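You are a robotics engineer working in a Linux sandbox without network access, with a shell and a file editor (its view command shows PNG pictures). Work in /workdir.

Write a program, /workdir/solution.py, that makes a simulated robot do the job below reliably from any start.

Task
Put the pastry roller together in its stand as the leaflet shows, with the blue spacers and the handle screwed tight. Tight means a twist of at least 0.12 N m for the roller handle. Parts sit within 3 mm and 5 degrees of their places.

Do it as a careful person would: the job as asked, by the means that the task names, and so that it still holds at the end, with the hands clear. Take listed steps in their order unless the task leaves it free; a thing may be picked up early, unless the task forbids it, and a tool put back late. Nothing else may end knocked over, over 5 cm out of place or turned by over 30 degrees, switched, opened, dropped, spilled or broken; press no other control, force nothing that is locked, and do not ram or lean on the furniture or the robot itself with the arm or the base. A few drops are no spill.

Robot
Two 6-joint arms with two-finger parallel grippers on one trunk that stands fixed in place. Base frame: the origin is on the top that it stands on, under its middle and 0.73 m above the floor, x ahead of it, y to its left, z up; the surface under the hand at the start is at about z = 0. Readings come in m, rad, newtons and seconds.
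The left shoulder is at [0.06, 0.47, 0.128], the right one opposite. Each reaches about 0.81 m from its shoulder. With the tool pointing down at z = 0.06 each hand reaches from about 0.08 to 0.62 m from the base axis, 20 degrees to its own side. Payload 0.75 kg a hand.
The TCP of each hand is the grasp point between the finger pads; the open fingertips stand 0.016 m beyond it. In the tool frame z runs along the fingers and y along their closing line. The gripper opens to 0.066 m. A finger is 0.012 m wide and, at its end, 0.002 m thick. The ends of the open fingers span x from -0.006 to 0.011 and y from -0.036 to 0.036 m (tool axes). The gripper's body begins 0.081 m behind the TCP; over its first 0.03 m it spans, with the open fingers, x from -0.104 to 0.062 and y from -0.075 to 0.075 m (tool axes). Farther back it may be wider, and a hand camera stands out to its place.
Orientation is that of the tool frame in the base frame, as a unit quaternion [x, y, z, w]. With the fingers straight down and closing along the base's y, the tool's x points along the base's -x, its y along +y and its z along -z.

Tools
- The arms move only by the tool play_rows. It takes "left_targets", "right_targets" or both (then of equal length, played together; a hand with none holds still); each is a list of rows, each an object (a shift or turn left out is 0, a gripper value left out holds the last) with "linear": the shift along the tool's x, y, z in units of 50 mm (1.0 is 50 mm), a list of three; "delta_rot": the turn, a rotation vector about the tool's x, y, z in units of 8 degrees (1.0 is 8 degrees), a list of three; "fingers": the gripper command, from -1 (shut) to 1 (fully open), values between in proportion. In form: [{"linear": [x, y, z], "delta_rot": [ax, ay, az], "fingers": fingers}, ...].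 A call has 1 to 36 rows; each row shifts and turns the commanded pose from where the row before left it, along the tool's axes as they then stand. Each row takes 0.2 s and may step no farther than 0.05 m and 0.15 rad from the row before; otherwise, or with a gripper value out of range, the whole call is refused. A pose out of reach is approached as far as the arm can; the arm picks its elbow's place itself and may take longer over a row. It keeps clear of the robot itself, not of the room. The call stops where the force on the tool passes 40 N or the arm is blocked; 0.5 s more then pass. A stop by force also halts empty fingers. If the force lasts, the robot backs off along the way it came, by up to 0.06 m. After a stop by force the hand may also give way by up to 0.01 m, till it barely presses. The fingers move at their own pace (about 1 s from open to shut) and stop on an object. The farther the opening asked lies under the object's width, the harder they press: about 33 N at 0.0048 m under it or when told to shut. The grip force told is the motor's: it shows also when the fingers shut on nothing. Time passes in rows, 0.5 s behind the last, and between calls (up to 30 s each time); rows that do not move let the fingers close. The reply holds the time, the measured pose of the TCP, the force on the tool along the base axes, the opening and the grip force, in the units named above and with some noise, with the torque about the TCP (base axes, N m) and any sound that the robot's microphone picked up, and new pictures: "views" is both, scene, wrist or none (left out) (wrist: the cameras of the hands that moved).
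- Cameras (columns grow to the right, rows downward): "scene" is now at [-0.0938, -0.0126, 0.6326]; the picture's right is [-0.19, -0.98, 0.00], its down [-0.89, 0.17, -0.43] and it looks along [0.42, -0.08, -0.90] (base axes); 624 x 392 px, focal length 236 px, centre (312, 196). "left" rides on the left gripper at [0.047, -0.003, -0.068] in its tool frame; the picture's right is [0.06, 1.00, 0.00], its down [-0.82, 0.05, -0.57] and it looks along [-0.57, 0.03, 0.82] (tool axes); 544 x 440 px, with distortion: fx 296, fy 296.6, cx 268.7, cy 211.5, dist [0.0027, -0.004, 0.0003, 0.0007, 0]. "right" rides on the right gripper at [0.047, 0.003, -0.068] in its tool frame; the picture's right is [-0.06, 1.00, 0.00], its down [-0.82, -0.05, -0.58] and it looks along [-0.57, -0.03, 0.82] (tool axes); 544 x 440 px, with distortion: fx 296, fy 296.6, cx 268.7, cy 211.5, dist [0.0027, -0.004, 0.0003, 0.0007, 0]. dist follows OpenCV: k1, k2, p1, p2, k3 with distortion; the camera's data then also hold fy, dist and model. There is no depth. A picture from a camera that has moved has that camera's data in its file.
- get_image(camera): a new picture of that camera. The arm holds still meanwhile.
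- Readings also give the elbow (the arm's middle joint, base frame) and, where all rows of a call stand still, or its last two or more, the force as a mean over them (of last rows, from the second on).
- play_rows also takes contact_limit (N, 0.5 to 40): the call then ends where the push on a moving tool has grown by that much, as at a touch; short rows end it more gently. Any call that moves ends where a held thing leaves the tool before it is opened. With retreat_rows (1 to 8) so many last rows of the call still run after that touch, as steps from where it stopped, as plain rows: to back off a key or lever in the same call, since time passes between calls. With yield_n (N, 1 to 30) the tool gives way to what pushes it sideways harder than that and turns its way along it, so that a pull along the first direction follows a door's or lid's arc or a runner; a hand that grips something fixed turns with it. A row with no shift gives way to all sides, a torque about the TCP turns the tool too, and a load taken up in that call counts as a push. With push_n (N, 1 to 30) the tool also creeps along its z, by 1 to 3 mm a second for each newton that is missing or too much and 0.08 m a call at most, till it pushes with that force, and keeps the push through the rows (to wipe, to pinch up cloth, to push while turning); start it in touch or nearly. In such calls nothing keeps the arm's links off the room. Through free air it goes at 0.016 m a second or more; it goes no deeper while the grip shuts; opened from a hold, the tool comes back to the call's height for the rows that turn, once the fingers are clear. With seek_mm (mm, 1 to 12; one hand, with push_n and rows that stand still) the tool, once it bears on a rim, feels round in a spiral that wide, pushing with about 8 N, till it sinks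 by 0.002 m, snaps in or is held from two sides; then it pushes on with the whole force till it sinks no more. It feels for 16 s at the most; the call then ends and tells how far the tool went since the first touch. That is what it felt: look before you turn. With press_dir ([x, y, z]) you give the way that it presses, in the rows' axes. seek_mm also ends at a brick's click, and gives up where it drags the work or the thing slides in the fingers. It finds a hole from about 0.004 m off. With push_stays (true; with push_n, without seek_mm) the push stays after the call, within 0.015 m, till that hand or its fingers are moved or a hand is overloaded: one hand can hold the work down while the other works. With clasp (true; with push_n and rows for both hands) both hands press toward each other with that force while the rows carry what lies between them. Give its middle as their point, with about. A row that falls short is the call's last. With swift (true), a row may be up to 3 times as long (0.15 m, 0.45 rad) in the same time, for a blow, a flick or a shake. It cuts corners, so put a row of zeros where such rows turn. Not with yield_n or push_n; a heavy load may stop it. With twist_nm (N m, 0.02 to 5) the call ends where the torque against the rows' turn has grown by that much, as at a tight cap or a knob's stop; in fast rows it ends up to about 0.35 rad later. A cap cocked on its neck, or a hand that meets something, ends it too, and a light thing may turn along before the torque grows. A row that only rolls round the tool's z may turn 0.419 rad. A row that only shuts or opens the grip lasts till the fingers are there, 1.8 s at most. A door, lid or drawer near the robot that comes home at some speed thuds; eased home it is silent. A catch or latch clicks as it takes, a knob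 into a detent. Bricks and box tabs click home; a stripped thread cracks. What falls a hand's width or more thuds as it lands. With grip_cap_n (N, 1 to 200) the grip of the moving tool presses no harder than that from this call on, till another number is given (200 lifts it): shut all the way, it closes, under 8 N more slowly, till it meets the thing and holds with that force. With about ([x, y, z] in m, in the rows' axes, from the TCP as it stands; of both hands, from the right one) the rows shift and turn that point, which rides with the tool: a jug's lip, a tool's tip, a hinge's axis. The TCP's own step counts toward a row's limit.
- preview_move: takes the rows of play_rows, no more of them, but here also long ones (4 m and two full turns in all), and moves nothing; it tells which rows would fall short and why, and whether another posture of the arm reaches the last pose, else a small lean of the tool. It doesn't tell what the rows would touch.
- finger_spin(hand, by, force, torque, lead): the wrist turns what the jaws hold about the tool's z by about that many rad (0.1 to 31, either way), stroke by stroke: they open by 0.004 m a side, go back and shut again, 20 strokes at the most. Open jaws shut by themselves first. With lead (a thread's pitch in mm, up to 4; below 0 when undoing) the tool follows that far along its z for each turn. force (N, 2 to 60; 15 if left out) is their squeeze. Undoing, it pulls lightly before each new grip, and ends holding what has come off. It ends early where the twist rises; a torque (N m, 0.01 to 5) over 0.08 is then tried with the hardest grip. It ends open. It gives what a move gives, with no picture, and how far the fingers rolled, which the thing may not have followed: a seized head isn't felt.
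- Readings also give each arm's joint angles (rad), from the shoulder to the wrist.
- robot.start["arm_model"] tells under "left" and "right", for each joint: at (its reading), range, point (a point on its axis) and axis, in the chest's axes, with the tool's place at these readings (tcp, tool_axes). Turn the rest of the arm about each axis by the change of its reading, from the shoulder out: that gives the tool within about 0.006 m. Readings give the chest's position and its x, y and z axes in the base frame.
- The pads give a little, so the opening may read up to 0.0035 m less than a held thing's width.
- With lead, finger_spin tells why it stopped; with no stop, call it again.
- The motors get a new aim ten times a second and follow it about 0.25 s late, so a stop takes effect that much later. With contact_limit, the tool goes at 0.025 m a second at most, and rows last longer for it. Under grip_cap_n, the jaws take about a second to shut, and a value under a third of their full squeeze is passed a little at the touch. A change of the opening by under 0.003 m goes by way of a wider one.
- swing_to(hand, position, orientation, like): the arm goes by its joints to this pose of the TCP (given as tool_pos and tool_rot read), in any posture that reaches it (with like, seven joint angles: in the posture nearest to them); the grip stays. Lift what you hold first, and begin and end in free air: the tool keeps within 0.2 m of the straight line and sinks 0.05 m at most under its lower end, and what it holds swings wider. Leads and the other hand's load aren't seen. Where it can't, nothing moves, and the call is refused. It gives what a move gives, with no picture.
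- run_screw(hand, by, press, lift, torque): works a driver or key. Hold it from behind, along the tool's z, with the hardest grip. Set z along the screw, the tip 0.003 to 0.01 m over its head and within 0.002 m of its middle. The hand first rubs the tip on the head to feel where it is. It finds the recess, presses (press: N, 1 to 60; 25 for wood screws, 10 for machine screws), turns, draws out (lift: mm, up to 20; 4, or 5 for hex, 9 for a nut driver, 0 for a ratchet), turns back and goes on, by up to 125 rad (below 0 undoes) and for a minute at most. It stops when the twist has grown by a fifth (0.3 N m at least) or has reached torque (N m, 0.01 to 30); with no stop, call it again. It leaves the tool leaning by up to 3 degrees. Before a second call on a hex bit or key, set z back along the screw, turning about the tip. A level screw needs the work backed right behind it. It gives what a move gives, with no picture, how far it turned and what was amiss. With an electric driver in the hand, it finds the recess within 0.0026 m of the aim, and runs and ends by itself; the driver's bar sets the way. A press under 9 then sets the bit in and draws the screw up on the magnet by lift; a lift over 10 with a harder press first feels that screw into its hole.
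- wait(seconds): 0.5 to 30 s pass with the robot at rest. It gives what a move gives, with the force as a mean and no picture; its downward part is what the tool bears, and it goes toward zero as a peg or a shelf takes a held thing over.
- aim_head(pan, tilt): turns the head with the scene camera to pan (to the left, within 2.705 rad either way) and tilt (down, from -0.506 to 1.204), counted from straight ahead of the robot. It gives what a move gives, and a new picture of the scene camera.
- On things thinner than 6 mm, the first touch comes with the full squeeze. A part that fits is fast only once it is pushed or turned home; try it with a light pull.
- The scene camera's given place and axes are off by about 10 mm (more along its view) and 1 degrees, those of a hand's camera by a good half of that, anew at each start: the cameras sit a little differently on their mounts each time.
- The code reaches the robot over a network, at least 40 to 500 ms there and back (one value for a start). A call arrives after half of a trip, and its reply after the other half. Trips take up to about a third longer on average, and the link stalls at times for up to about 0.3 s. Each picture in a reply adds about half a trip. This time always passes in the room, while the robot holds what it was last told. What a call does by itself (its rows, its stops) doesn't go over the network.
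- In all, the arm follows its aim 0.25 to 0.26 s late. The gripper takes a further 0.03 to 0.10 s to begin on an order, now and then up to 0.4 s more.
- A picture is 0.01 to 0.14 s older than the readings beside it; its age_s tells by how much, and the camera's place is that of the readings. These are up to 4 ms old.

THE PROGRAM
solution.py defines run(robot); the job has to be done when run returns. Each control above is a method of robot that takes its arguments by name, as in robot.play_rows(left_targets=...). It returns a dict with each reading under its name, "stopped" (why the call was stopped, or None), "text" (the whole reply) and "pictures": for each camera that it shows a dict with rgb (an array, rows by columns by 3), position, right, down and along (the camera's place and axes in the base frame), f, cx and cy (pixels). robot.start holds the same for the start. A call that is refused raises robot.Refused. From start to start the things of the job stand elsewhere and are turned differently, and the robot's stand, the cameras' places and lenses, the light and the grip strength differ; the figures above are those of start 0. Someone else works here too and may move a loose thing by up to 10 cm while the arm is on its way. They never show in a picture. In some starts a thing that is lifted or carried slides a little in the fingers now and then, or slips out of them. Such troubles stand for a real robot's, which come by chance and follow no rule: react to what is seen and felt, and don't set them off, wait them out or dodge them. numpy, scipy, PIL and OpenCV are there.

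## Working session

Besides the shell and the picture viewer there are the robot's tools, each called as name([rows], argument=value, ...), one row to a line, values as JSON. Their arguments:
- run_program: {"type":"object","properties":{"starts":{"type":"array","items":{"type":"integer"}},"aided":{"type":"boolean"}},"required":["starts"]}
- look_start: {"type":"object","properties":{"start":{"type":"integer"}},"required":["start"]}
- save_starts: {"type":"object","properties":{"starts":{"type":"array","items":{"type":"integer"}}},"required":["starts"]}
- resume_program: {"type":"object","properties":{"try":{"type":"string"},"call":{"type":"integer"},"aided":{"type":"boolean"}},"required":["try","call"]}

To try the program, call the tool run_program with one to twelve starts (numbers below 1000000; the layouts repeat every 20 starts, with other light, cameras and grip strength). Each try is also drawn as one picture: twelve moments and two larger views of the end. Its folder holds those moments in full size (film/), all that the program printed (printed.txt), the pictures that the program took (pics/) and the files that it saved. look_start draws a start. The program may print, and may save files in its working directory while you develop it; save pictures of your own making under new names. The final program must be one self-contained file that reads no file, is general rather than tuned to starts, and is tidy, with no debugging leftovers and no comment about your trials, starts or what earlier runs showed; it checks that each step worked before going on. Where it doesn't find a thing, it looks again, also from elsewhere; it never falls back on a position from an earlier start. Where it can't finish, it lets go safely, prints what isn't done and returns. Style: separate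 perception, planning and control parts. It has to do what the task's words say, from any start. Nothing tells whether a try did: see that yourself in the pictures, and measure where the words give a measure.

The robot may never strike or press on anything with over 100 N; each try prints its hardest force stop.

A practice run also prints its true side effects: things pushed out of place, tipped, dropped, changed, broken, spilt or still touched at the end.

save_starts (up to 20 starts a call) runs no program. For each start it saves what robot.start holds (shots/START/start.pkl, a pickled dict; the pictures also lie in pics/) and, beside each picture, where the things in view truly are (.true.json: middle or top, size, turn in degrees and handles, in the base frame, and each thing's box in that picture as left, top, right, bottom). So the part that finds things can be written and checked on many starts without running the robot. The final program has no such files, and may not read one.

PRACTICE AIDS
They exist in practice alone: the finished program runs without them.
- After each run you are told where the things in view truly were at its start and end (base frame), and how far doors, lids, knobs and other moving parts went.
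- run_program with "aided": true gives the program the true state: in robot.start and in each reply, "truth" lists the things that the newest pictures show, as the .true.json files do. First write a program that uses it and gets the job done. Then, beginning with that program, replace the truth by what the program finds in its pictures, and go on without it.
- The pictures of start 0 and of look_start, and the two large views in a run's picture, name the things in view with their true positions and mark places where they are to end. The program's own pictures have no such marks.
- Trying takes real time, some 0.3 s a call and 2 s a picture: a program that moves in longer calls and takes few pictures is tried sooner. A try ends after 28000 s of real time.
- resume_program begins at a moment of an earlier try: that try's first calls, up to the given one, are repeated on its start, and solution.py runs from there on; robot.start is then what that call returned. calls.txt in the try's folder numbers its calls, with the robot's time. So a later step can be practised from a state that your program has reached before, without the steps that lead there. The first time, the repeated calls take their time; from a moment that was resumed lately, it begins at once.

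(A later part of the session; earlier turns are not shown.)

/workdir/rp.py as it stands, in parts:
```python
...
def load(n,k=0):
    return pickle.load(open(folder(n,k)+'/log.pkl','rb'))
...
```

run_program(starts=[400,401,402,403,404,405,406,407,408,409])

```text
start 400: the program ran to its end; ended at 844 s after 335 calls; force stops 0; side effects: none; picture: runs/030_start400/film.png
truly, at the start (base frame, m): roller axle middle [0.28, 0.15, 0.103], turned -70.0 degrees; fluted wheel middle [0.274, -0.146, 0.019], turned -49.0 degrees; blue spacer middle [0.369, 0.19, 0.014], turned -117.0 degrees; fluted wheel middle [0.119, -0.308, 0.019], turned -165.0 degrees; blue spacer middle [0.111, 0.081, 0.014], turned -42.0 degrees; fluted wheel middle [0.067, -0.147, 0.014], turned -113.0 degrees; blue spacer middle [0.106, 0.006, 0.014], turned 45.0 degrees; fluted wheel middle [0.235, -0.33, 0.019], turned -48.0 degrees; roller handle middle [0.394, -0.084, 0.041], turned -85.0 degrees; roller leaflet middle [0.52, 0.0, 0.133], turned -90.0 degrees; roller stand middle [0.23, 0.0, 0.034], turned -90.0 degrees; roller board middle [0.25, 0.0, 0.02], turned -90.0 degrees; red spacer middle [0.31, 0.245, 0.019], turned -90.0 degrees; red spacer middle [0.19, 0.183, 0.019], turned -90.0 degrees; red spacer middle [0.22, 0.3, 0.019], turned -90.0 degrees
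truly, at the end (base frame, m): fluted wheel middle [0.23, 0.0, 0.099], turned -137.0 degrees; fluted wheel middle [0.23, 0.0, 0.129], turned 29.0 degrees; fluted wheel middle [0.23, 0.0, 0.189], turned 94.0 degrees; fluted wheel middle [0.23, 0.0, 0.159], turned 167.0 degrees; roller handle middle [0.23, 0.0, 0.232], turned -14.0 degrees; red spacer middle [0.22, 0.3, 0.019], turned -90.0 degrees; red spacer middle [0.31, 0.245, 0.019], turned -90.0 degrees; red spacer middle [0.19, 0.183, 0.019], turned -90.0 degrees; blue tray middle [0.395, -0.83, 0.013], turned -90.0 degrees
The pastry roller is put together, and its handle is tight.

start 401: the program ran to its end; ended at 899 s after 343 calls; force stops 0; side effects: none; picture: runs/030_start401/film.png
truly, at the start (base frame, m): roller axle middle [0.38, 0.15, 0.103], turned -70.0 degrees; fluted wheel middle [0.459, 0.072, 0.019], turned 42.0 degrees; blue spacer middle [0.307, -0.113, 0.014], turned 59.0 degrees; fluted wheel middle [0.201, -0.185, 0.019], turned -5.0 degrees; blue spacer middle [0.426, 0.19, 0.014], turned -28.0 degrees; fluted wheel middle [0.313, -0.274, 0.019], turned 81.0 degrees; blue spacer middle [0.193, 0.099, 0.014], turned 23.0 degrees; fluted wheel middle [0.454, -0.034, 0.019], turned 107.0 degrees; roller handle middle [0.443, -0.143, 0.041], turned -21.0 degrees; red spacer middle [0.41, 0.245, 0.019], turned -90.0 degrees; red spacer middle [0.29, 0.183, 0.019], turned -90.0 degrees; roller stand middle [0.33, 0.0, 0.034], turned -90.0 degrees; red spacer middle [0.32, 0.3, 0.019], turned -90.0 degrees; roller board middle [0.35, 0.0, 0.02], turned -90.0 degrees; roller leaflet middle [0.62, 0.0, 0.133], turned -90.0 degrees
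truly, at the end (base frame, m): roller axle middle [0.33, 0.0, 0.119], turned -34.0 degrees; fluted wheel middle [0.33, 0.0, 0.129], turned 27.0 degrees; fluted wheel middle [0.33, 0.0, 0.159], turned -110.0 degrees; blue spacer middle [0.33, 0.0, 0.174], turned -16.0 degrees; fluted wheel middle [0.33, 0.0, 0.189], turned -16.0 degrees; fluted wheel middle [0.33, 0.001, 0.099], turned 84.0 degrees; roller handle middle [0.33, 0.0, 0.232], turned -34.0 degrees; red spacer middle [0.32, 0.3, 0.019], turned -90.0 degrees; red spacer middle [0.41, 0.245, 0.019], turned -90.0 degrees; red spacer middle [0.29, 0.183, 0.019], turned -90.0 degrees
The pastry roller is put together, and its handle is tight.

start 402: the program ran to its end; ended at 808 s after 339 calls; force stops 0; side effects: none; picture: runs/030_start402/film.png
truly, at the start (base frame, m): roller axle middle [0.33, 0.2, 0.103], turned -70.0 degrees; fluted wheel middle [0.42, 0.061, 0.019], turned -75.0 degrees; blue spacer middle [0.141, -0.06, 0.014], turned -85.0 degrees; fluted wheel middle [0.135, -0.169, 0.019], turned 62.0 degrees; blue spacer middle [0.145, 0.001, 0.014], turned 77.0 degrees; fluted wheel middle [0.216, 0.165, 0.019], turned 78.0 degrees; blue spacer middle [0.395, 0.12, 0.014], turned 2.0 degrees; fluted wheel middle [0.346, -0.264, 0.019], turned -66.0 degrees; roller handle middle [0.428, -0.248, 0.041], turned 68.0 degrees; red spacer middle [0.24, 0.233, 0.019], turned -90.0 degrees; roller stand middle [0.28, 0.05, 0.034], turned -90.0 degrees; roller board middle [0.3, 0.05, 0.02], turned -90.0 degrees; red spacer middle [0.36, 0.295, 0.019], turned -90.0 degrees; red spacer middle [0.27, 0.35, 0.019], turned -90.0 degrees; roller leaflet middle [0.57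, 0.05, 0.133], turned -90.0 degrees
truly, at the end (base frame, m): roller axle middle [0.28, 0.05, 0.119], turned -95.0 degrees; fluted wheel middle [0.28, 0.05, 0.129], turned -99.0 degrees; fluted wheel middle [0.28, 0.05, 0.159], turned -43.0 degrees; fluted wheel middle [0.28, 0.05, 0.099], turned 116.0 degrees; fluted wheel middle [0.28, 0.05, 0.189], turned -12.0 degrees; roller handle middle [0.28, 0.05, 0.232], turned 95.0 degrees; red spacer middle [0.27, 0.35, 0.019], turned -90.0 degrees; red spacer middle [0.36, 0.295, 0.019], turned -90.0 degrees; red spacer middle [0.24, 0.233, 0.019], turned -90.0 degrees; blue tray middle [0.445, -0.78, 0.013], turned -90.0 degrees
The pastry roller is put together, and its handle is tight.

start 403: the program ran to its end; ended at 791 s after 351 calls; force stops 0; side effects: none; picture: runs/030_start403/film.png
truly, at the start (base frame, m): roller axle middle [0.33, 0.1, 0.103], turned -70.0 degrees; fluted wheel middle [0.428, -0.229, 0.019], turned 83.0 degrees; blue spacer middle [0.239, 0.048, 0.014], turned -79.0 degrees; fluted wheel middle [0.15, -0.33, 0.019], turned 87.0 degrees; blue spacer middle [0.187, 0.246, 0.014], turned -127.0 degrees; fluted wheel middle [0.261, -0.332, 0.019], turned -177.0 degrees; blue spacer middle [0.415, -0.067, 0.014], turned 11.0 degrees; fluted wheel middle [0.359, -0.37, 0.019], turned 55.0 degrees; roller handle middle [0.143, -0.209, 0.041], turned 71.0 degrees; red spacer middle [0.36, 0.195, 0.019], turned -90.0 degrees; roller stand middle [0.28, -0.05, 0.034], turned -90.0 degrees; red spacer middle [0.24, 0.133, 0.019], turned -90.0 degrees; roller board middle [0.3, -0.05, 0.02], turned -90.0 degrees; red spacer middle [0.27, 0.25, 0.019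], turned -90.0 degrees; roller leaflet middle [0.57, -0.05, 0.133], turned -90.0 degrees
truly, at the end (base frame, m): roller axle middle [0.28, -0.05, 0.119], turned -34.0 degrees; fluted wheel middle [0.28, -0.05, 0.099], turned 132.0 degrees; fluted wheel middle [0.28, -0.05, 0.159], turned -99.0 degrees; blue spacer middle [0.28, -0.05, 0.174], turned -63.0 degrees; fluted wheel middle [0.28, -0.05, 0.129], turned 48.0 degrees; fluted wheel middle [0.28, -0.05, 0.189], turned 139.0 degrees; roller handle middle [0.28, -0.05, 0.232], turned -14.0 degrees; red spacer middle [0.27, 0.25, 0.019], turned -90.0 degrees; red spacer middle [0.36, 0.195, 0.019], turned -90.0 degrees; red spacer middle [0.24, 0.133, 0.019], turned -90.0 degrees
The pastry roller is put together, and its handle is tight.

start 404: the program ran to its end; ended at 727 s after 309 calls; force stops 0; side effects: none; picture: runs/030_start404/film.png
truly, at the start (base frame, m): roller axle middle [0.33, 0.2, 0.103], turned -70.0 degrees; fluted wheel middle [0.403, 0.016, 0.019], turned 173.0 degrees; blue spacer middle [0.178, 0.271, 0.014], turned -53.0 degrees; fluted wheel middle [0.335, -0.236, 0.019], turned -145.0 degrees; blue spacer middle [0.435, 0.174, 0.014], turned -173.0 degrees; fluted wheel middle [0.147, -0.121, 0.019], turned 130.0 degrees; blue spacer middle [0.151, 0.14, 0.014], turned -38.0 degrees; fluted wheel middle [0.403, 0.103, 0.019], turned 15.0 degrees; roller handle middle [0.252, -0.225, 0.041], turned -133.0 degrees; roller stand middle [0.28, 0.05, 0.034], turned -90.0 degrees; roller board middle [0.3, 0.05, 0.02], turned -90.0 degrees; roller leaflet middle [0.57, 0.05, 0.133], turned -90.0 degrees; red spacer middle [0.24, 0.233, 0.019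], turned -90.0 degrees; red spacer middle [0.36, 0.295, 0.019], turned -90.0 degrees; red spacer middle [0.27, 0.35, 0.019], turned -90.0 degrees
truly, at the end (base frame, m): roller axle middle [0.28, 0.05, 0.119], turned -95.0 degrees; fluted wheel middle [0.28, 0.05, 0.099], turned 155.0 degrees; fluted wheel middle [0.28, 0.05, 0.189], turned 140.0 degrees; fluted wheel middle [0.28, 0.05, 0.159], turned 141.0 degrees; fluted wheel middle [0.28, 0.05, 0.129], turned 4.0 degrees; roller handle middle [0.28, 0.05, 0.232], turned 158.0 degrees; red spacer middle [0.27, 0.35, 0.019], turned -90.0 degrees; red spacer middle [0.36, 0.295, 0.019], turned -90.0 degrees; red spacer middle [0.24, 0.233, 0.019], turned -90.0 degrees; blue tray middle [0.445, -0.78, 0.013], turned -90.0 degrees
The pastry roller is put together, and its handle is tight.

start 405: the program ran to its end; ended at 698 s after 315 calls; force stops 0; side effects: none; picture: runs/030_start405/film.png
truly, at the start (base frame, m): roller axle middle [0.38, 0.05, 0.103], turned -70.0 degrees; fluted wheel middle [0.445, -0.034, 0.019], turned 90.0 degrees; blue spacer middle [0.244, 0.239, 0.014], turned -86.0 degrees; fluted wheel middle [0.192, -0.347, 0.019], turned -46.0 degrees; blue spacer middle [0.23, -0.03, 0.014], turned 161.0 degrees; fluted wheel middle [0.467, -0.161, 0.019], turned 103.0 degrees; blue spacer middle [0.206, 0.048, 0.014], turned 179.0 degrees; fluted wheel middle [0.435, -0.413, 0.019], turned -101.0 degrees; roller handle middle [0.379, -0.225, 0.041], turned -6.0 degrees; red spacer middle [0.29, 0.083, 0.019], turned -90.0 degrees; roller stand middle [0.33, -0.1, 0.034], turned -90.0 degrees; red spacer middle [0.32, 0.2, 0.019], turned -90.0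 degrees; red spacer middle [0.41, 0.145, 0.019], turned -90.0 degrees; roller board middle [0.35, -0.1, 0.02], turned -90.0 degrees; roller leaflet middle [0.62, -0.1, 0.133], turned -90.0 degrees
truly, at the end (base frame, m): roller axle middle [0.33, -0.1, 0.119], turned -35.0 degrees; fluted wheel middle [0.33, -0.1, 0.099], turned 16.0 degrees; blue spacer middle [0.33, -0.1, 0.174], turned -48.0 degrees; fluted wheel middle [0.33, -0.1, 0.159], turned 49.0 degrees; fluted wheel middle [0.33, -0.1, 0.129], turned 97.0 degrees; fluted wheel middle [0.33, -0.1, 0.189], turned -6.0 degrees; roller handle middle [0.33, -0.1, 0.232], turned -94.0 degrees; red spacer middle [0.32, 0.2, 0.019], turned -90.0 degrees
The pastry roller is put together, and its handle is tight.

start 406: the program ran to its end; ended at 883 s after 392 calls; force stops 0; side effects: none; picture: runs/030_start406/film.png
truly, at the start (base frame, m): roller axle middle [0.33, 0.15, 0.103], turned -70.0 degrees; fluted wheel middle [0.132, -0.196, 0.019], turned 99.0 degrees; blue spacer middle [0.438, -0.095, 0.014], turned 61.0 degrees; fluted wheel middle [0.244, -0.3, 0.019], turned 173.0 degrees; blue spacer middle [0.182, 0.269, 0.014], turned -152.0 degrees; fluted wheel middle [0.16, -0.009, 0.019], turned 41.0 degrees; blue spacer middle [0.146, 0.105, 0.014], turned 136.0 degrees; fluted wheel middle [0.427, -0.177, 0.019], turned 179.0 degrees; roller handle middle [0.426, -0.278, 0.041], turned 170.0 degrees; red spacer middle [0.36, 0.245, 0.019], turned -90.0 degrees; roller stand middle [0.28, 0.0, 0.034], turned -90.0 degrees; red spacer middle [0.24, 0.183, 0.019], turned -90.0 degrees; red spacer middle [0.27, 0.3, 0.019], turned -90.0 degrees; roller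 board middle [0.3, 0.0, 0.02], turned -90.0 degrees; roller leaflet middle [0.57, 0.0, 0.133], turned -90.0 degrees
truly, at the end (base frame, m): fluted wheel middle [0.28, 0.0, 0.159], turned 95.0 degrees; fluted wheel middle [0.28, 0.0, 0.189], turned 49.0 degrees; fluted wheel middle [0.28, 0.0, 0.099], turned -46.0 degrees; fluted wheel middle [0.28, 0.0, 0.129], turned -135.0 degrees; roller handle middle [0.28, 0.0, 0.232], turned -145.0 degrees; red spacer middle [0.27, 0.3, 0.019], turned -90.0 degrees; red spacer middle [0.36, 0.245, 0.019], turned -90.0 degrees; red spacer middle [0.24, 0.183, 0.019], turned -90.0 degrees; blue tray middle [0.445, -0.83, 0.013], turned -90.0 degrees
The pastry roller is put together, and its handle is tight.

start 407: the program ran to its end; ended at 726 s after 324 calls; force stops 0; side effects: none; picture: runs/030_start407/film.png
truly, at the start (base frame, m): roller axle middle [0.33, 0.1, 0.103], turned -70.0 degrees; fluted wheel middle [0.268, -0.215, 0.019], turned -100.0 degrees; blue spacer middle [0.157, -0.153, 0.014], turned 76.0 degrees; fluted wheel middle [0.144, -0.322, 0.019], turned 10.0 degrees; blue spacer middle [0.258, 0.177, 0.014], turned -117.0 degrees; fluted wheel middle [0.419, -0.015, 0.019], turned -169.0 degrees; blue spacer middle [0.337, 0.15, 0.014], turned 146.0 degrees; fluted wheel middle [0.369, -0.336, 0.019], turned 154.0 degrees; roller handle middle [0.332, -0.218, 0.041], turned -164.0 degrees; roller stand middle [0.28, -0.05, 0.034], turned -90.0 degrees; roller board middle [0.3, -0.05, 0.02], turned -90.0 degrees; red spacer middle [0.24, 0.133, 0.019], turned -90.0 degrees; roller leaflet middle [0.57, -0.05, 0.133], turned -90.0 degrees; red spacer middle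 [0.36, 0.195, 0.019], turned -90.0 degrees; red spacer middle [0.27, 0.25, 0.019], turned -90.0 degrees
truly, at the end (base frame, m): roller axle middle [0.28, -0.05, 0.119], turned -35.0 degrees; fluted wheel middle [0.28, -0.05, 0.129], turned -67.0 degrees; fluted wheel middle [0.28, -0.05, 0.189], turned -160.0 degrees; blue spacer middle [0.28, -0.05, 0.174], turned -83.0 degrees; fluted wheel middle [0.28, -0.05, 0.099], turned 131.0 degrees; fluted wheel middle [0.28, -0.05, 0.159], turned 90.0 degrees; roller handle middle [0.28, -0.05, 0.232], turned 155.0 degrees; red spacer middle [0.27, 0.25, 0.019], turned -90.0 degrees; red spacer middle [0.36, 0.195, 0.019], turned -90.0 degrees
The pastry roller is put together, and its handle is tight.

start 408: the program ran to its end; ended at 911 s after 370 calls; force stops 0; side effects: none; picture: runs/030_start408/film.png
truly, at the start (base frame, m): roller axle middle [0.33, 0.15, 0.103], turned -70.0 degrees; fluted wheel middle [0.131, -0.243, 0.019], turned -118.0 degrees; blue spacer middle [0.428, 0.144, 0.014], turned 39.0 degrees; fluted wheel middle [0.183, -0.142, 0.019], turned -104.0 degrees; blue spacer middle [0.145, 0.01, 0.014], turned 161.0 degrees; fluted wheel middle [0.4, -0.08, 0.019], turned -52.0 degrees; blue spacer middle [0.318, 0.277, 0.014], turned -4.0 degrees; fluted wheel middle [0.333, -0.315, 0.019], turned -27.0 degrees; roller handle middle [0.437, 0.014, 0.041], turned 133.0 degrees; roller stand middle [0.28, 0.0, 0.034], turned -90.0 degrees; roller board middle [0.3, 0.0, 0.02], turned -90.0 degrees; red spacer middle [0.27, 0.3, 0.019], turned -90.0 degrees; red spacer middle [0.36, 0.245, 0.019], turned -90.0 degrees; roller leaflet middle [0.57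, 0.0, 0.133], turned -90.0 degrees; red spacer middle [0.24, 0.183, 0.019], turned -90.0 degrees
truly, at the end (base frame, m): roller axle middle [0.28, 0.0, 0.119], turned -35.0 degrees; fluted wheel middle [0.28, 0.0, 0.159], turned 104.0 degrees; fluted wheel middle [0.28, 0.0, 0.129], turned 135.0 degrees; fluted wheel middle [0.28, 0.0, 0.099], turned -120.0 degrees; fluted wheel middle [0.28, 0.0, 0.189], turned -104.0 degrees; roller handle middle [0.28, 0.0, 0.232], turned 85.0 degrees; red spacer middle [0.27, 0.3, 0.019], turned -90.0 degrees; red spacer middle [0.36, 0.245, 0.019], turned -90.0 degrees; red spacer middle [0.24, 0.183, 0.019], turned -90.0 degrees; blue tray middle [0.445, -0.83, 0.013], turned -90.0 degrees
The pastry roller is put together, and its handle is tight.

start 409: the program ran to its end; ended at 745 s after 345 calls; force stops 0; side effects: none; picture: runs/030_start409/film.png
truly, at the start (base frame, m): roller axle middle [0.33, 0.2, 0.103], turned -70.0 degrees; fluted wheel middle [0.163, 0.069, 0.019], turned 73.0 degrees; blue spacer middle [0.266, 0.28, 0.014], turned 177.0 degrees; fluted wheel middle [0.145, -0.119, 0.019], turned -61.0 degrees; blue spacer middle [0.183, 0.235, 0.014], turned 36.0 degrees; fluted wheel middle [0.401, 0.07, 0.019], turned 104.0 degrees; blue spacer middle [0.317, 0.246, 0.014], turned -73.0 degrees; fluted wheel middle [0.431, -0.241, 0.019], turned -23.0 degrees; roller handle middle [0.327, -0.234, 0.041], turned 35.0 degrees; roller stand middle [0.28, 0.05, 0.034], turned -90.0 degrees; roller board middle [0.3, 0.05, 0.02], turned -90.0 degrees; roller leaflet middle [0.57, 0.05, 0.133], turned -90.0 degrees; red spacer middle [0.27, 0.35, 0.019], turned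 -90.0 degrees; red spacer middle [0.36, 0.295, 0.019], turned -90.0 degrees; red spacer middle [0.24, 0.233, 0.019], turned -90.0 degrees
truly, at the end (base frame, m): roller axle middle [0.28, 0.05, 0.119], turned -94.0 degrees; fluted wheel middle [0.28, 0.05, 0.099], turned 87.0 degrees; fluted wheel middle [0.28, 0.05, 0.159], turned 179.0 degrees; fluted wheel middle [0.28, 0.05, 0.129], turned 90.0 degrees; fluted wheel middle [0.28, 0.05, 0.189], turned 42.0 degrees; roller handle middle [0.28, 0.05, 0.232], turned -24.0 degrees; red spacer middle [0.27, 0.35, 0.019], turned -90.0 degrees; red spacer middle [0.36, 0.295, 0.019], turned -90.0 degrees; red spacer middle [0.24, 0.233, 0.019], turned -90.0 degrees; blue tray middle [0.445, -0.78, 0.013], turned -90.0 degrees
The pastry roller is put together, and its handle is tight.
```

run_program(starts=[410,411,412,413,414,415,416,417,418,419])

```text
start 410: the program ran to its end; ended at 932 s after 364 calls; force stops 0; side effects: none; picture: runs/031_start410/film.png
truly, at the start (base frame, m): roller axle middle [0.33, 0.2, 0.103], turned -70.0 degrees; fluted wheel middle [0.248, -0.13, 0.019], turned 150.0 degrees; blue spacer middle [0.26, 0.156, 0.014], turned 177.0 degrees; fluted wheel middle [0.391, -0.059, 0.019], turned -75.0 degrees; blue spacer middle [0.124, 0.282, 0.011], turned 120.0 degrees; fluted wheel middle [0.134, -0.158, 0.019], turned 45.0 degrees; blue spacer middle [0.238, 0.29, 0.014], turned 41.0 degrees; fluted wheel middle [0.399, -0.203, 0.019], turned 112.0 degrees; roller handle middle [0.327, -0.272, 0.041], turned -112.0 degrees; roller stand middle [0.28, 0.05, 0.034], turned -90.0 degrees; roller board middle [0.3, 0.05, 0.02], turned -90.0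 degrees; red spacer middle [0.36, 0.295, 0.019], turned -90.0 degrees; red spacer middle [0.27, 0.35, 0.019], turned -90.0 degrees; red spacer middle [0.24, 0.233, 0.019], turned -90.0 degrees; roller leaflet middle [0.57, 0.05, 0.133], turned -90.0 degrees
truly, at the end (base frame, m): roller axle middle [0.28, 0.05, 0.119], turned -155.0 degrees; fluted wheel middle [0.28, 0.05, 0.129], turned 36.0 degrees; fluted wheel middle [0.28, 0.05, 0.099], turned -89.0 degrees; fluted wheel middle [0.28, 0.05, 0.159], turned -69.0 degrees; fluted wheel middle [0.28, 0.05, 0.189], turned 180.0 degrees; roller handle middle [0.28, 0.05, 0.232], turned -144.0 degrees; red spacer middle [0.27, 0.35, 0.019], turned -90.0 degrees; red spacer middle [0.36, 0.295, 0.019], turned -90.0 degrees; red spacer middle [0.24, 0.233, 0.019], turned -90.0 degrees; blue tray middle [0.445, -0.78, 0.013], turned -90.0 degrees
The pastry roller is put together, and its handle is tight.

start 411: the program ran to its end; ended at 729 s after 311 calls; force stops 0; side effects: none; picture: runs/031_start411/film.png
truly, at the start (base frame, m): roller axle middle [0.33, 0.1, 0.103], turned -70.0 degrees; fluted wheel middle [0.358, -0.331, 0.019], turned -84.0 degrees; blue spacer middle [0.16, -0.03, 0.014], turned -101.0 degrees; fluted wheel middle [0.227, -0.383, 0.019], turned 89.0 degrees; blue spacer middle [0.144, 0.096, 0.014], turned 158.0 degrees; fluted wheel middle [0.406, 0.102, 0.019], turned -94.0 degrees; blue spacer middle [0.246, 0.188, 0.014], turned -111.0 degrees; fluted wheel middle [0.32, -0.178, 0.019], turned 152.0 degrees; roller handle middle [0.159, -0.196, 0.041], turned 127.0 degrees; red spacer middle [0.36, 0.195, 0.019], turned -90.0 degrees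; roller stand middle [0.28, -0.05, 0.034], turned -90.0 degrees; red spacer middle [0.24, 0.133, 0.019], turned -90.0 degrees; roller board middle [0.3, -0.05, 0.02], turned -90.0 degrees; red spacer middle [0.27, 0.25, 0.019], turned -90.0 degrees; roller leaflet middle [0.575, -0.101, 0.133], turned -90.0 degrees
truly, at the end (base frame, m): roller axle middle [0.28, -0.05, 0.119], turned -95.0 degrees; fluted wheel middle [0.28, -0.05, 0.159], turned -18.0 degrees; fluted wheel middle [0.28, -0.05, 0.189], turned -66.0 degrees; fluted wheel middle [0.28, -0.05, 0.129], turned 152.0 degrees; blue spacer middle [0.28, -0.05, 0.174], turned -76.0 degrees; fluted wheel middle [0.28, -0.05, 0.099], turned 58.0 degrees; roller handle middle [0.28, -0.05, 0.232], turned 36.0 degrees; red spacer middle [0.27, 0.25, 0.019], turned -90.0 degrees; red spacer middle [0.36, 0.195, 0.019], turned -90.0 degrees; red spacer middle [0.24, 0.133, 0.019], turned -90.0 degrees
The pastry roller is put together, and its handle is tight.

start 412: the program ran to its end; ended at 884 s after 340 calls; force stops 0; side effects: none; picture: runs/031_start412/film.png
truly, at the start (base frame, m): roller axle middle [0.33, 0.05, 0.103], turned -70.0 degrees; fluted wheel middle [0.192, -0.215, 0.019], turned -22.0 degrees; blue spacer middle [0.316, 0.097, 0.014], turned 102.0 degrees; fluted wheel middle [0.308, -0.374, 0.019], turned -78.0 degrees; blue spacer middle [0.177, -0.004, 0.014], turned -178.0 degrees; fluted wheel middle [0.395, -0.338, 0.019], turned -127.0 degrees; blue spacer middle [0.183, 0.205, 0.014], turned 2.0 degrees; fluted wheel middle [0.397, -0.13, 0.019], turned -168.0 degrees; roller handle middle [0.259, -0.44, 0.041], turned 123.0 degrees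; roller stand middle [0.28, -0.1, 0.034], turned -90.0 degrees; red spacer middle [0.36, 0.145, 0.019], turned -90.0 degrees; roller board middle [0.3, -0.1, 0.02], turned -90.0 degrees; red spacer middle [0.24, 0.083, 0.019], turned -90.0 degrees; red spacer middle [0.27, 0.2, 0.019], turned -90.0 degrees; roller leaflet middle [0.576, -0.105, 0.133], turned -90.0 degrees
truly, at the end (base frame, m): roller axle middle [0.28, -0.1, 0.119], turned -35.0 degrees; fluted wheel middle [0.28, -0.1, 0.129], turned -6.0 degrees; fluted wheel middle [0.28, -0.1, 0.189], turned 164.0 degrees; fluted wheel middle [0.279, -0.1, 0.159], turned -50.0 degrees; blue spacer middle [0.28, -0.1, 0.174], turned 47.0 degrees; fluted wheel middle [0.28, -0.1, 0.099], turned 129.0 degrees; roller handle middle [0.28, -0.1, 0.232], turned 106.0 degrees; red spacer middle [0.27, 0.2, 0.019], turned -90.0 degrees; red spacer middle [0.36, 0.145, 0.019], turned -90.0 degrees
The pastry roller is put together, and its handle is tight.

start 413: the program ran to its end; ended at 868 s after 329 calls; force stops 0; side effects: none; picture: runs/031_start413/film.png
truly, at the start (base frame, m): roller axle middle [0.38, 0.15, 0.103], turned -70.0 degrees; fluted wheel middle [0.452, 0.05, 0.019], turned 9.0 degrees; blue spacer middle [0.216, -0.136, 0.014], turned -162.0 degrees; fluted wheel middle [0.467, -0.259, 0.019], turned 45.0 degrees; blue spacer middle [0.192, 0.119, 0.014], turned 149.0 degrees; fluted wheel middle [0.282, -0.271, 0.019], turned -155.0 degrees; blue spacer middle [0.425, 0.285, 0.014], turned 31.0 degrees; fluted wheel middle [0.468, -0.151, 0.019], turned 28.0 degrees; roller handle middle [0.379, -0.326, 0.041], turned -85.0 degrees; red spacer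 middle [0.29, 0.183, 0.019], turned -90.0 degrees; red spacer middle [0.41, 0.245, 0.019], turned -90.0 degrees; red spacer middle [0.32, 0.3, 0.019], turned -90.0 degrees; roller stand middle [0.33, 0.0, 0.034], turned -90.0 degrees; roller board middle [0.35, 0.0, 0.02], turned -90.0 degrees; roller leaflet middle [0.625, 0.019, 0.133], turned -90.0 degrees
truly, at the end (base frame, m): roller axle middle [0.33, 0.0, 0.119], turned -35.0 degrees; fluted wheel middle [0.331, 0.0, 0.099], turned -20.0 degrees; fluted wheel middle [0.33, -0.001, 0.189], turned 100.0 degrees; fluted wheel middle [0.33, -0.001, 0.159], turned -120.0 degrees; fluted wheel middle [0.33, -0.001, 0.129], turned 58.0 degrees; roller handle middle [0.33, 0.0, 0.232], turned -91.0 degrees; red spacer middle [0.32, 0.3, 0.019], turned -90.0 degrees; red spacer middle [0.41, 0.245, 0.019], turned -90.0 degrees; red spacer middle [0.29, 0.183, 0.019], turned -90.0 degrees
The pastry roller is put together, and its handle is tight.

start 414: the program ran to its end; ended at 764 s after 310 calls; force stops 0; side effects: none; picture: runs/031_start414/film.png
truly, at the start (base frame, m): roller axle middle [0.38, 0.05, 0.103], turned -70.0 degrees; fluted wheel middle [0.251, -0.424, 0.019], turned -128.0 degrees; blue spacer middle [0.185, 0.006, 0.014], turned 167.0 degrees; fluted wheel middle [0.127, -0.206, 0.01], turned 137.0 degrees; blue spacer middle [0.198, 0.131, 0.014], turned 1.0 degrees; fluted wheel middle [0.374, -0.437, 0.019], turned 88.0 degrees; blue spacer middle [0.224, 0.018, 0.014], turned -88.0 degrees; fluted wheel middle [0.371, -0.289, 0.019], turned -29.0 degrees; roller handle middle [0.476, -0.123, 0.041], turned -2.0 degrees; red spacer middle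 [0.29, 0.083, 0.019], turned -90.0 degrees; red spacer middle [0.41, 0.145, 0.019], turned -90.0 degrees; red spacer middle [0.32, 0.2, 0.019], turned -90.0 degrees; roller stand middle [0.33, -0.1, 0.034], turned -90.0 degrees; roller board middle [0.35, -0.1, 0.02], turned -90.0 degrees; roller leaflet middle [0.62, -0.1, 0.133], turned -90.0 degrees
truly, at the end (base frame, m): roller axle middle [0.33, -0.1, 0.119], turned -35.0 degrees; fluted wheel middle [0.329, -0.1, 0.159], turned -2.0 degrees; fluted wheel middle [0.329, -0.1, 0.129], turned 143.0 degrees; fluted wheel middle [0.329, -0.1, 0.189], turned 154.0 degrees; fluted wheel middle [0.329, -0.1, 0.099], turned -118.0 degrees; roller handle middle [0.33, -0.1, 0.232], turned 96.0 degrees; red spacer middle [0.32, 0.2, 0.019], turned -90.0 degrees
The pastry roller is put together, and its handle is tight.

start 415: the program ran to its end; ended at 850 s after 319 calls; force stops 0; side effects: none; picture: runs/031_start415/film.png
truly, at the start (base frame, m): roller axle middle [0.33, 0.15, 0.103], turned -70.0 degrees; fluted wheel middle [0.413, -0.003, 0.019], turned 17.0 degrees; blue spacer middle [0.181, -0.038, 0.014], turned 113.0 degrees; fluted wheel middle [0.169, -0.282, 0.019], turned -55.0 degrees; blue spacer middle [0.174, 0.091, 0.014], turned 18.0 degrees; fluted wheel middle [0.273, -0.134, 0.019], turned 165.0 degrees; blue spacer middle [0.368, 0.299, 0.014], turned -177.0 degrees; fluted wheel middle [0.177, -0.134, 0.019], turned -93.0 degrees; roller handle middle [0.408, -0.276, 0.041], turned 73.0 degrees; red spacer middle [0.36, 0.245, 0.019], turned -90.0 degrees; red spacer middle [0.27, 0.3, 0.019], turned -90.0 degrees; roller stand middle [0.28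, 0.0, 0.034], turned -90.0 degrees; red spacer middle [0.24, 0.183, 0.019], turned -90.0 degrees; roller board middle [0.3, 0.0, 0.02], turned -90.0 degrees; roller leaflet middle [0.57, 0.0, 0.133], turned -90.0 degrees
truly, at the end (base frame, m): fluted wheel middle [0.28, 0.0, 0.099], turned -8.0 degrees; fluted wheel middle [0.28, 0.0, 0.189], turned 169.0 degrees; fluted wheel middle [0.281, 0.0, 0.129], turned -171.0 degrees; fluted wheel middle [0.28, 0.0, 0.159], turned 163.0 degrees; roller handle middle [0.28, 0.0, 0.232], turned 95.0 degrees; red spacer middle [0.27, 0.3, 0.019], turned -90.0 degrees; red spacer middle [0.36, 0.245, 0.019], turned -90.0 degrees; red spacer middle [0.24, 0.183, 0.019], turned -90.0 degrees; blue tray middle [0.445, -0.83, 0.013], turned -90.0 degrees
The pastry roller is put together, and its handle is tight.

start 416: the program ran to its end; ended at 982 s after 382 calls; force stops 0; side effects: none; picture: runs/031_start416/film.png
truly, at the start (base frame, m): roller axle middle [0.38, 0.2, 0.103], turned -70.0 degrees; fluted wheel middle [0.324, -0.089, 0.019], turned 162.0 degrees; blue spacer middle [0.449, 0.249, 0.014], turned -40.0 degrees; fluted wheel middle [0.366, -0.209, 0.019], turned 24.0 degrees; blue spacer middle [0.225, 0.377, 0.014], turned 34.0 degrees; fluted wheel middle [0.457, 0.049, 0.019], turned -100.0 degrees; blue spacer middle [0.216, 0.119, 0.014], turned -74.0 degrees; fluted wheel middle [0.276, -0.283, 0.019], turned -58.0 degrees; roller handle middle [0.415, -0.12, 0.041], turned -12.0 degrees; roller stand middle [0.33, 0.05, 0.034], turned -90.0 degrees; roller board middle [0.35, 0.05, 0.02], turned -90.0 degrees; red spacer middle [0.29, 0.233, 0.019], turned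 -90.0 degrees; red spacer middle [0.32, 0.35, 0.019], turned -90.0 degrees; roller leaflet middle [0.623, 0.05, 0.133], turned -90.0 degrees; red spacer middle [0.41, 0.295, 0.019], turned -90.0 degrees
truly, at the end (base frame, m): roller axle middle [0.33, 0.05, 0.119], turned -95.0 degrees; fluted wheel middle [0.33, 0.05, 0.129], turned -157.0 degrees; fluted wheel middle [0.33, 0.05, 0.159], turned 69.0 degrees; fluted wheel middle [0.33, 0.05, 0.099], turned -115.0 degrees; fluted wheel middle [0.33, 0.05, 0.189], turned 5.0 degrees; roller handle middle [0.33, 0.05, 0.232], turned -85.0 degrees; red spacer middle [0.32, 0.35, 0.019], turned -90.0 degrees; red spacer middle [0.41, 0.295, 0.019], turned -90.0 degrees; red spacer middle [0.29, 0.233, 0.019], turned -90.0 degrees; blue tray middle [0.495, -0.78, 0.013], turned -90.0 degrees
Trying again, as the handle cannot be mounted as it is held.
The pastry roller is put together, and its handle is tight.

start 417: the program ran to its end; ended at 1010 s after 376 calls; force stops 0; side effects: none; picture: runs/031_start417/film.png
truly, at the start (base frame, m): roller axle middle [0.33, 0.1, 0.103], turned -70.0 degrees; fluted wheel middle [0.397, -0.069, 0.019], turned -120.0 degrees; blue spacer middle [0.17, 0.245, 0.014], turned 73.0 degrees; fluted wheel middle [0.182, -0.371, 0.019], turned -163.0 degrees; blue spacer middle [0.319, 0.054, 0.014], turned 66.0 degrees; fluted wheel middle [0.446, -0.323, 0.019], turned -120.0 degrees; blue spacer middle [0.39, 0.071, 0.014], turned 35.0 degrees; fluted wheel middle [0.159, -0.05, 0.019], turned -25.0 degrees; roller handle middle [0.442, -0.22, 0.041], turned 175.0 degrees; red spacer middle [0.36, 0.195, 0.019], turned -90.0 degrees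; roller stand middle [0.28, -0.05, 0.034], turned -90.0 degrees; red spacer middle [0.24, 0.133, 0.019], turned -90.0 degrees; roller board middle [0.3, -0.05, 0.02], turned -90.0 degrees; red spacer middle [0.27, 0.25, 0.019], turned -90.0 degrees; roller leaflet middle [0.57, -0.05, 0.133], turned -90.0 degrees
truly, at the end (base frame, m): roller axle middle [0.28, -0.05, 0.119], turned -95.0 degrees; fluted wheel middle [0.28, -0.05, 0.099], turned -162.0 degrees; blue spacer middle [0.281, -0.05, 0.174], turned 139.0 degrees; fluted wheel middle [0.281, -0.05, 0.189], turned 42.0 degrees; fluted wheel middle [0.281, -0.05, 0.159], turned -77.0 degrees; fluted wheel middle [0.28, -0.05, 0.129], turned -32.0 degrees; roller handle middle [0.28, -0.05, 0.232], turned -85.0 degrees; red spacer middle [0.271, 0.25, 0.019], turned -90.0 degrees; red spacer middle [0.36, 0.195, 0.019], turned -90.0 degrees; red spacer middle [0.24, 0.133, 0.019], turned -90.0 degrees
The pastry roller is put together, and its handle is tight.

start 418: the program ran to its end; ended at 809 s after 313 calls; force stops 0; side effects: none; picture: runs/031_start418/film.png
truly, at the start (base frame, m): roller axle middle [0.33, 0.1, 0.103], turned -70.0 degrees; fluted wheel middle [0.225, -0.19, 0.019], turned -90.0 degrees; blue spacer middle [0.214, 0.245, 0.014], turned -127.0 degrees; fluted wheel middle [0.141, -0.21, 0.019], turned -143.0 degrees; blue spacer middle [0.137, -0.096, 0.014], turned -112.0 degrees; fluted wheel middle [0.227, -0.357, 0.019], turned -170.0 degrees; blue spacer middle [0.401, 0.178, 0.014], turned -112.0 degrees; fluted wheel middle [0.314, -0.183, 0.019], turned 9.0 degrees; roller handle middle [0.395, -0.2, 0.041], turned 165.0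 degrees; red spacer middle [0.36, 0.195, 0.019], turned -90.0 degrees; red spacer middle [0.24, 0.133, 0.019], turned -90.0 degrees; roller stand middle [0.28, -0.05, 0.034], turned -90.0 degrees; roller board middle [0.3, -0.05, 0.02], turned -90.0 degrees; red spacer middle [0.27, 0.25, 0.019], turned -90.0 degrees; roller leaflet middle [0.57, -0.05, 0.133], turned -90.0 degrees
truly, at the end (base frame, m): roller axle middle [0.28, -0.05, 0.119], turned -35.0 degrees; fluted wheel middle [0.28, -0.05, 0.129], turned -65.0 degrees; blue spacer middle [0.28, -0.05, 0.174], turned -72.0 degrees; fluted wheel middle [0.28, -0.05, 0.159], turned 72.0 degrees; fluted wheel middle [0.28, -0.05, 0.189], turned 34.0 degrees; fluted wheel middle [0.28, -0.05, 0.099], turned 57.0 degrees; roller handle middle [0.28, -0.05, 0.232], turned 165.0 degrees; red spacer middle [0.27, 0.25, 0.019], turned -90.0 degrees; red spacer middle [0.36, 0.195, 0.019], turned -90.0 degrees; red spacer middle [0.24, 0.133, 0.019], turned -90.0 degrees
The pastry roller is put together, and its handle is tight.

start 419: the program ran to its end; ended at 840 s after 348 calls; force stops 0; side effects: none; picture: runs/031_start419/film.png
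truly, at the start (base frame, m): roller axle middle [0.33, 0.1, 0.103], turned -70.0 degrees; fluted wheel middle [0.193, -0.212, 0.019], turned 81.0 degrees; blue spacer middle [0.32, -0.177, 0.014], turned -40.0 degrees; fluted wheel middle [0.191, -0.358, 0.019], turned 50.0 degrees; blue spacer middle [0.428, 0.07, 0.014], turned -88.0 degrees; fluted wheel middle [0.156, -0.095, 0.019], turned 159.0 degrees; blue spacer middle [0.41, 0.15, 0.014], turned -26.0 degrees; fluted wheel middle [0.333, -0.342, 0.019], turned 13.0 degrees; roller handle middle [0.096, -0.199, 0.013], turned -4.0 degrees; red spacer middle [0.36, 0.195, 0.019], turned -90.0 degrees; red spacer middle [0.24, 0.133, 0.019], turned -90.0 degrees; red spacer middle [0.27, 0.25, 0.019], turned -90.0 degrees; roller stand middle [0.28, -0.05, 0.034], turned -90.0 degrees; roller board middle [0.3, -0.05, 0.02], turned -90.0 degrees; roller leaflet middle [0.574, -0.049, 0.133], turned -91.0 degrees
truly, at the end (base frame, m): roller axle middle [0.28, -0.05, 0.119], turned -34.0 degrees; fluted wheel middle [0.28, -0.05, 0.129], turned 90.0 degrees; fluted wheel middle [0.28, -0.05, 0.189], turned -104.0 degrees; fluted wheel middle [0.28, -0.05, 0.099], turned 46.0 degrees; blue spacer middle [0.28, -0.05, 0.174], turned -158.0 degrees; fluted wheel middle [0.28, -0.05, 0.159], turned -48.0 degrees; roller handle middle [0.28, -0.05, 0.232], turned 46.0 degrees; red spacer middle [0.27, 0.25, 0.019], turned -90.0 degrees; red spacer middle [0.36, 0.195, 0.019], turned -90.0 degrees; red spacer middle [0.24, 0.133, 0.019], turned -90.0 degrees
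Trying again, as the wheel is not where it was.
The pastry roller is put together, and its handle is tight.
```

```bash
cd /workdir && ls runs/031_start416 | head; ls runs/031_start416/pics | wc -l; head -c 1500 runs/031_start416/calls.txt; echo; tail -25 runs/031_start416/calls.txt | cut -c1-260; echo; grep -i -E "thud|left the tool|crack|sound|blocked|passed its limit" runs/03[01]_start*/calls.txt | cut -c1-260 | head -30; cmp solution.py final_v3.py && echo same
```

```text
calls.txt
film
film.png
pics
printed.txt
solution.py
200
1 0.9 s swing_to
2 4.0 s play_rows
3 5.1 s swing_to
4 10.8 s play_rows
5 12.4 s aim_head
6 25.8 s play_rows
7 26.9 s play_rows
8 30.1 s play_rows
9 31.2 s play_rows
10 36.5 s play_rows
11 37.6 s play_rows
12 41.9 s play_rows
13 43.0 s play_rows
14 46.3 s play_rows
15 47.4 s play_rows
16 54.2 s play_rows
17 55.4 s play_rows
18 75.2 s play_rows
19 76.3 s play_rows
20 83.2 s play_rows
21 84.2 s play_rows
22 87.6 s play_rows
23 88.7 s play_rows
24 95.4 s play_rows
25 96.5 s play_rows
26 107.6 s play_rows
27 109.1 s play_rows
28 117.0 s play_rows
29 118.2 s play_rows
30 123.1 s play_rows
31 124.3 s play_rows
32 127.8 s play_rows
33 129.0 s play_rows
34 133.1 s play_rows
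35 134.3 s play_rows
36 137.9 s play_rows
37 139.1 s play_rows
38 145.2 s play_rows
39 146.3 s play_rows
40 172.5 s play_rows
41 173.6 s play_rows
42 179.9 s play_rows
43 181.0 s play_rows
44 186.5 s play_rows
45 187.6 s play_rows
46 191.6 s play_rows
47 192.7 s play_rows
48 205.4 s play_rows
49 206.5 s play_rows
50 210.4 s play_rows
51 211.5 s play_rows
52 214.8 s play_rows
53 215.9 s play_rows
54 218.5 s play_rows
55 220.7 s play_rows
56 222.1 s play_rows
57 224.7 s play_rows
58 225.8 s play_rows
59 228.6 s play_rows
60 229.7 s play_rows
61 232.7 s play_rows
62 233.8 s play_rows
63 236.2 s play_rows
64 238.3 s play_rows
65 240.4 s play_rows
66 242.7 s play_rows
67 245.0 s play_rows
68 246.9 s play_rows
69 248.2 s play_rows
70 250.8 s play_rows
71 252.0 s play_rows
72 260.6 s play_rows
73 261.6 s play_rows
74 264.
358 941.8 s play_rows
359 945.0 s play_rows
360 946.3 s play_rows
361 947.4 s play_rows
362 949.3 s play_rows
363 950.4 s swing_to
364 952.5 s play_rows
365 954.6 s play_rows
366 955.7 s play_rows
367 957.6 s play_rows
368 959.3 s play_rows
369 960.5 s play_rows
370 961.7 s play_rows
371 962.9 s play_rows
372 964.0 s play_rows
373 965.2 s play_rows
374 966.2 s play_rows
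375 967.3 s play_rows
376 968.5 s play_rows
377 969.5 s play_rows
378 970.8 s play_rows
379 972.6 s play_rows
380 975.5 s play_rows
381 976.6 s play_rows
382 981.7 s play_rows

same
```

View /workdir/runs/031_start416/film.png

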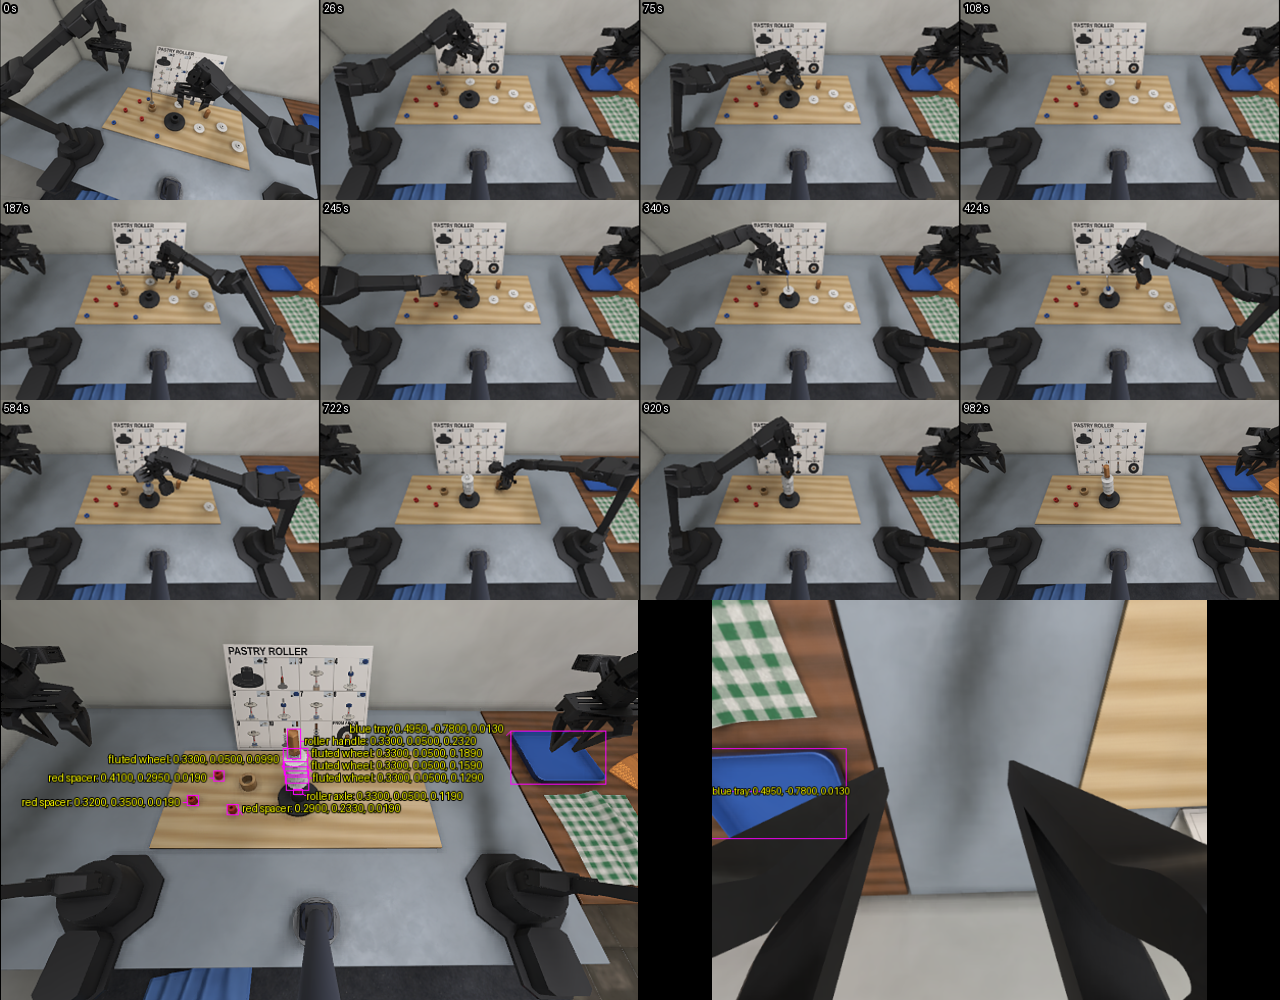

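```bash
cd /workdir && for d in runs/03[01]_start*; do echo "$(basename $d) n=$(wc -l < $d/calls.txt) swings: $(grep swing_to $d/calls.txt | awk '{printf "%s ", $1}') head: $(grep aim_head $d/calls.txt | awk '{printf "%s ", $1}')"; done; ls runs/031_start416/pics | grep png | tail -34 | tr '\n' ' '; echo; ls runs/031_start417/pics | grep png | tr '\n' ' '; cat mont.py
```

```text
030_start400 n=335 swings: 1 3 316  head: 5 
030_start401 n=343 swings: 1 3 325  head: 5 
030_start402 n=339 swings: 1 3 319  head: 5 
030_start403 n=351 swings: 1 3 331  head: 5 
030_start404 n=309 swings: 1 3 289  head: 5 
030_start405 n=315 swings: 1 3 294  head: 5 
030_start406 n=392 swings: 1 3 370  head: 5 
030_start407 n=324 swings: 1 3 305  head: 5 
030_start408 n=370 swings: 1 3 351  head: 5 
030_start409 n=345 swings: 1 3 325  head: 5 
031_start410 n=364 swings: 1 3 344  head: 5 
031_start411 n=311 swings: 1 3 292  head: 5 
031_start412 n=340 swings: 1 3 320  head: 5 
031_start413 n=329 swings: 1 3 312  head: 5 
031_start414 n=310 swings: 1 3 291  head: 5 
031_start415 n=319 swings: 1 3 300  head: 5 
031_start416 n=382 swings: 1 3 363  head: 5 303 
031_start417 n=376 swings: 1 3 357  head: 5 
031_start418 n=313 swings: 1 3 293  head: 5 
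031_start419 n=348 swings: 1 3 328  head: 5 183 
271_left.png 273_left.png 275_left.png 290_left.png 293_right.png 295_right.png 300_right.png 302_right.png 304_right.png 313_right.png 315_right.png 318_right.png 322_right.png 324_right.png 326_right.png 328_right.png 338_right.png 341_right.png 347_scene.png 349_left.png 351_left.png 353_left.png 355_left.png 357_left.png 360_left.png 366_left.png 368_left.png 370_left.png 372_left.png 381_left.png 384_left.png 387_left.png 408_left.png 429_left.png 
000_left.png 000_right.png 000_scene.png 007_scene.png 010_left.png 013_left.png 016_left.png 019_left.png 022_left.png 024_left.png 028_left.png 031_left.png 034_left.png 037_left.png 043_right.png 045_right.png 048_right.png 050_right.png 053_right.png 055_right.png 059_right.png 061_right.png 064_right.png 066_right.png 071_left.png 073_left.png 079_left.png 082_left.png 084_left.png 095_left.png 099_right.png 102_right.png 108_right.png 112_right.png 114_right.png 122_right.png 125_right.png 128_right.png 130_right.png 145_right.png 149_left.png 151_left.png 155_left.png 158_left.png 160_left.png 174_left.png 178_right.png 180_right.png 189_right.png 192_right.png 194_right.png 212_right.png 216_left.png 218_left.png 223_left.png 227_left.png 229_left.png 237_left.png 241_left.png 243_left.png 245_left.png 258_left.png 261_right.png 263_right.png 274_right.png 276_right.png 278_right.png 296_right.png 299_left.png 301_left.png 307_left.png 309_left.png 311_left.png 327_left.png 330_right.png 332_right.png 336_right.png 339_right.png 341_right.png 353_right.png 356_right.png 359_right.png 363_right.png 365_right.png 367_right.png 369_right.png 379_right.png 382_right.png 385_right.png 403_right.png 422_right.png import cv2, numpy as np, sys, os
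def mont(fs,out,cols=3,scale=1.0):
    ims=[]
    for f in fs:
        im=cv2.imread(f) if isinstance(f,str) else f
        if scale!=1: im=cv2.resize(im,None,fx=scale,fy=scale,interpolation=cv2.INTER_CUBIC if scale>1 else cv2.INTER_AREA)
        if isinstance(f,str): cv2.putText(im,os.path.basename(f)[:-4],(3,14),0,0.5,(0,255,0),1)
        ims.append(im)
    H=max(i.shape[0] for i in ims);W=max(i.shape[1] for i in ims)
    rows=(len(ims)+cols-1)//cols
    o=np.zeros((rows*H,min(cols,len(ims))*W,3),np.uint8)
    for k,im in enumerate(ims):
        o[k//cols*H:k//cols*H+im.shape[0],k%cols*W:k%cols*W+im.shape[1]]=im
    cv2.imwrite(out,o)
if __name__=='__main__':
    mont(sys.argv[3:],'v/m.png',int(sys.argv[1]),float(sys.argv[2]))
```

```bash
cd /workdir && a=runs/031_start416/pics; b=runs/031_start417/pics; python3 mont.py 4 0.6 $a/322_right.png $a/324_right.png $a/328_right.png $a/338_right.png $a/341_right.png $a/366_left.png $a/381_left.png $a/429_left.png $b/299_left.png $b/301_left.png $b/307_left.png $b/422_right.png; python3 - <<'E'
import json,glob
for f in sorted(glob.glob('/workdir/runs/031_start417/**/*.true.json',recursive=True)):
    t=json.load(open(f)); t=t if isinstance(t,list) else t.get('things',t)
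    print(f.split('417/')[1],[x.get('centre') for x in t if x['name']=='red spacer' and x['centre'][1]>0.24])
E
```

```text
(no output)
```

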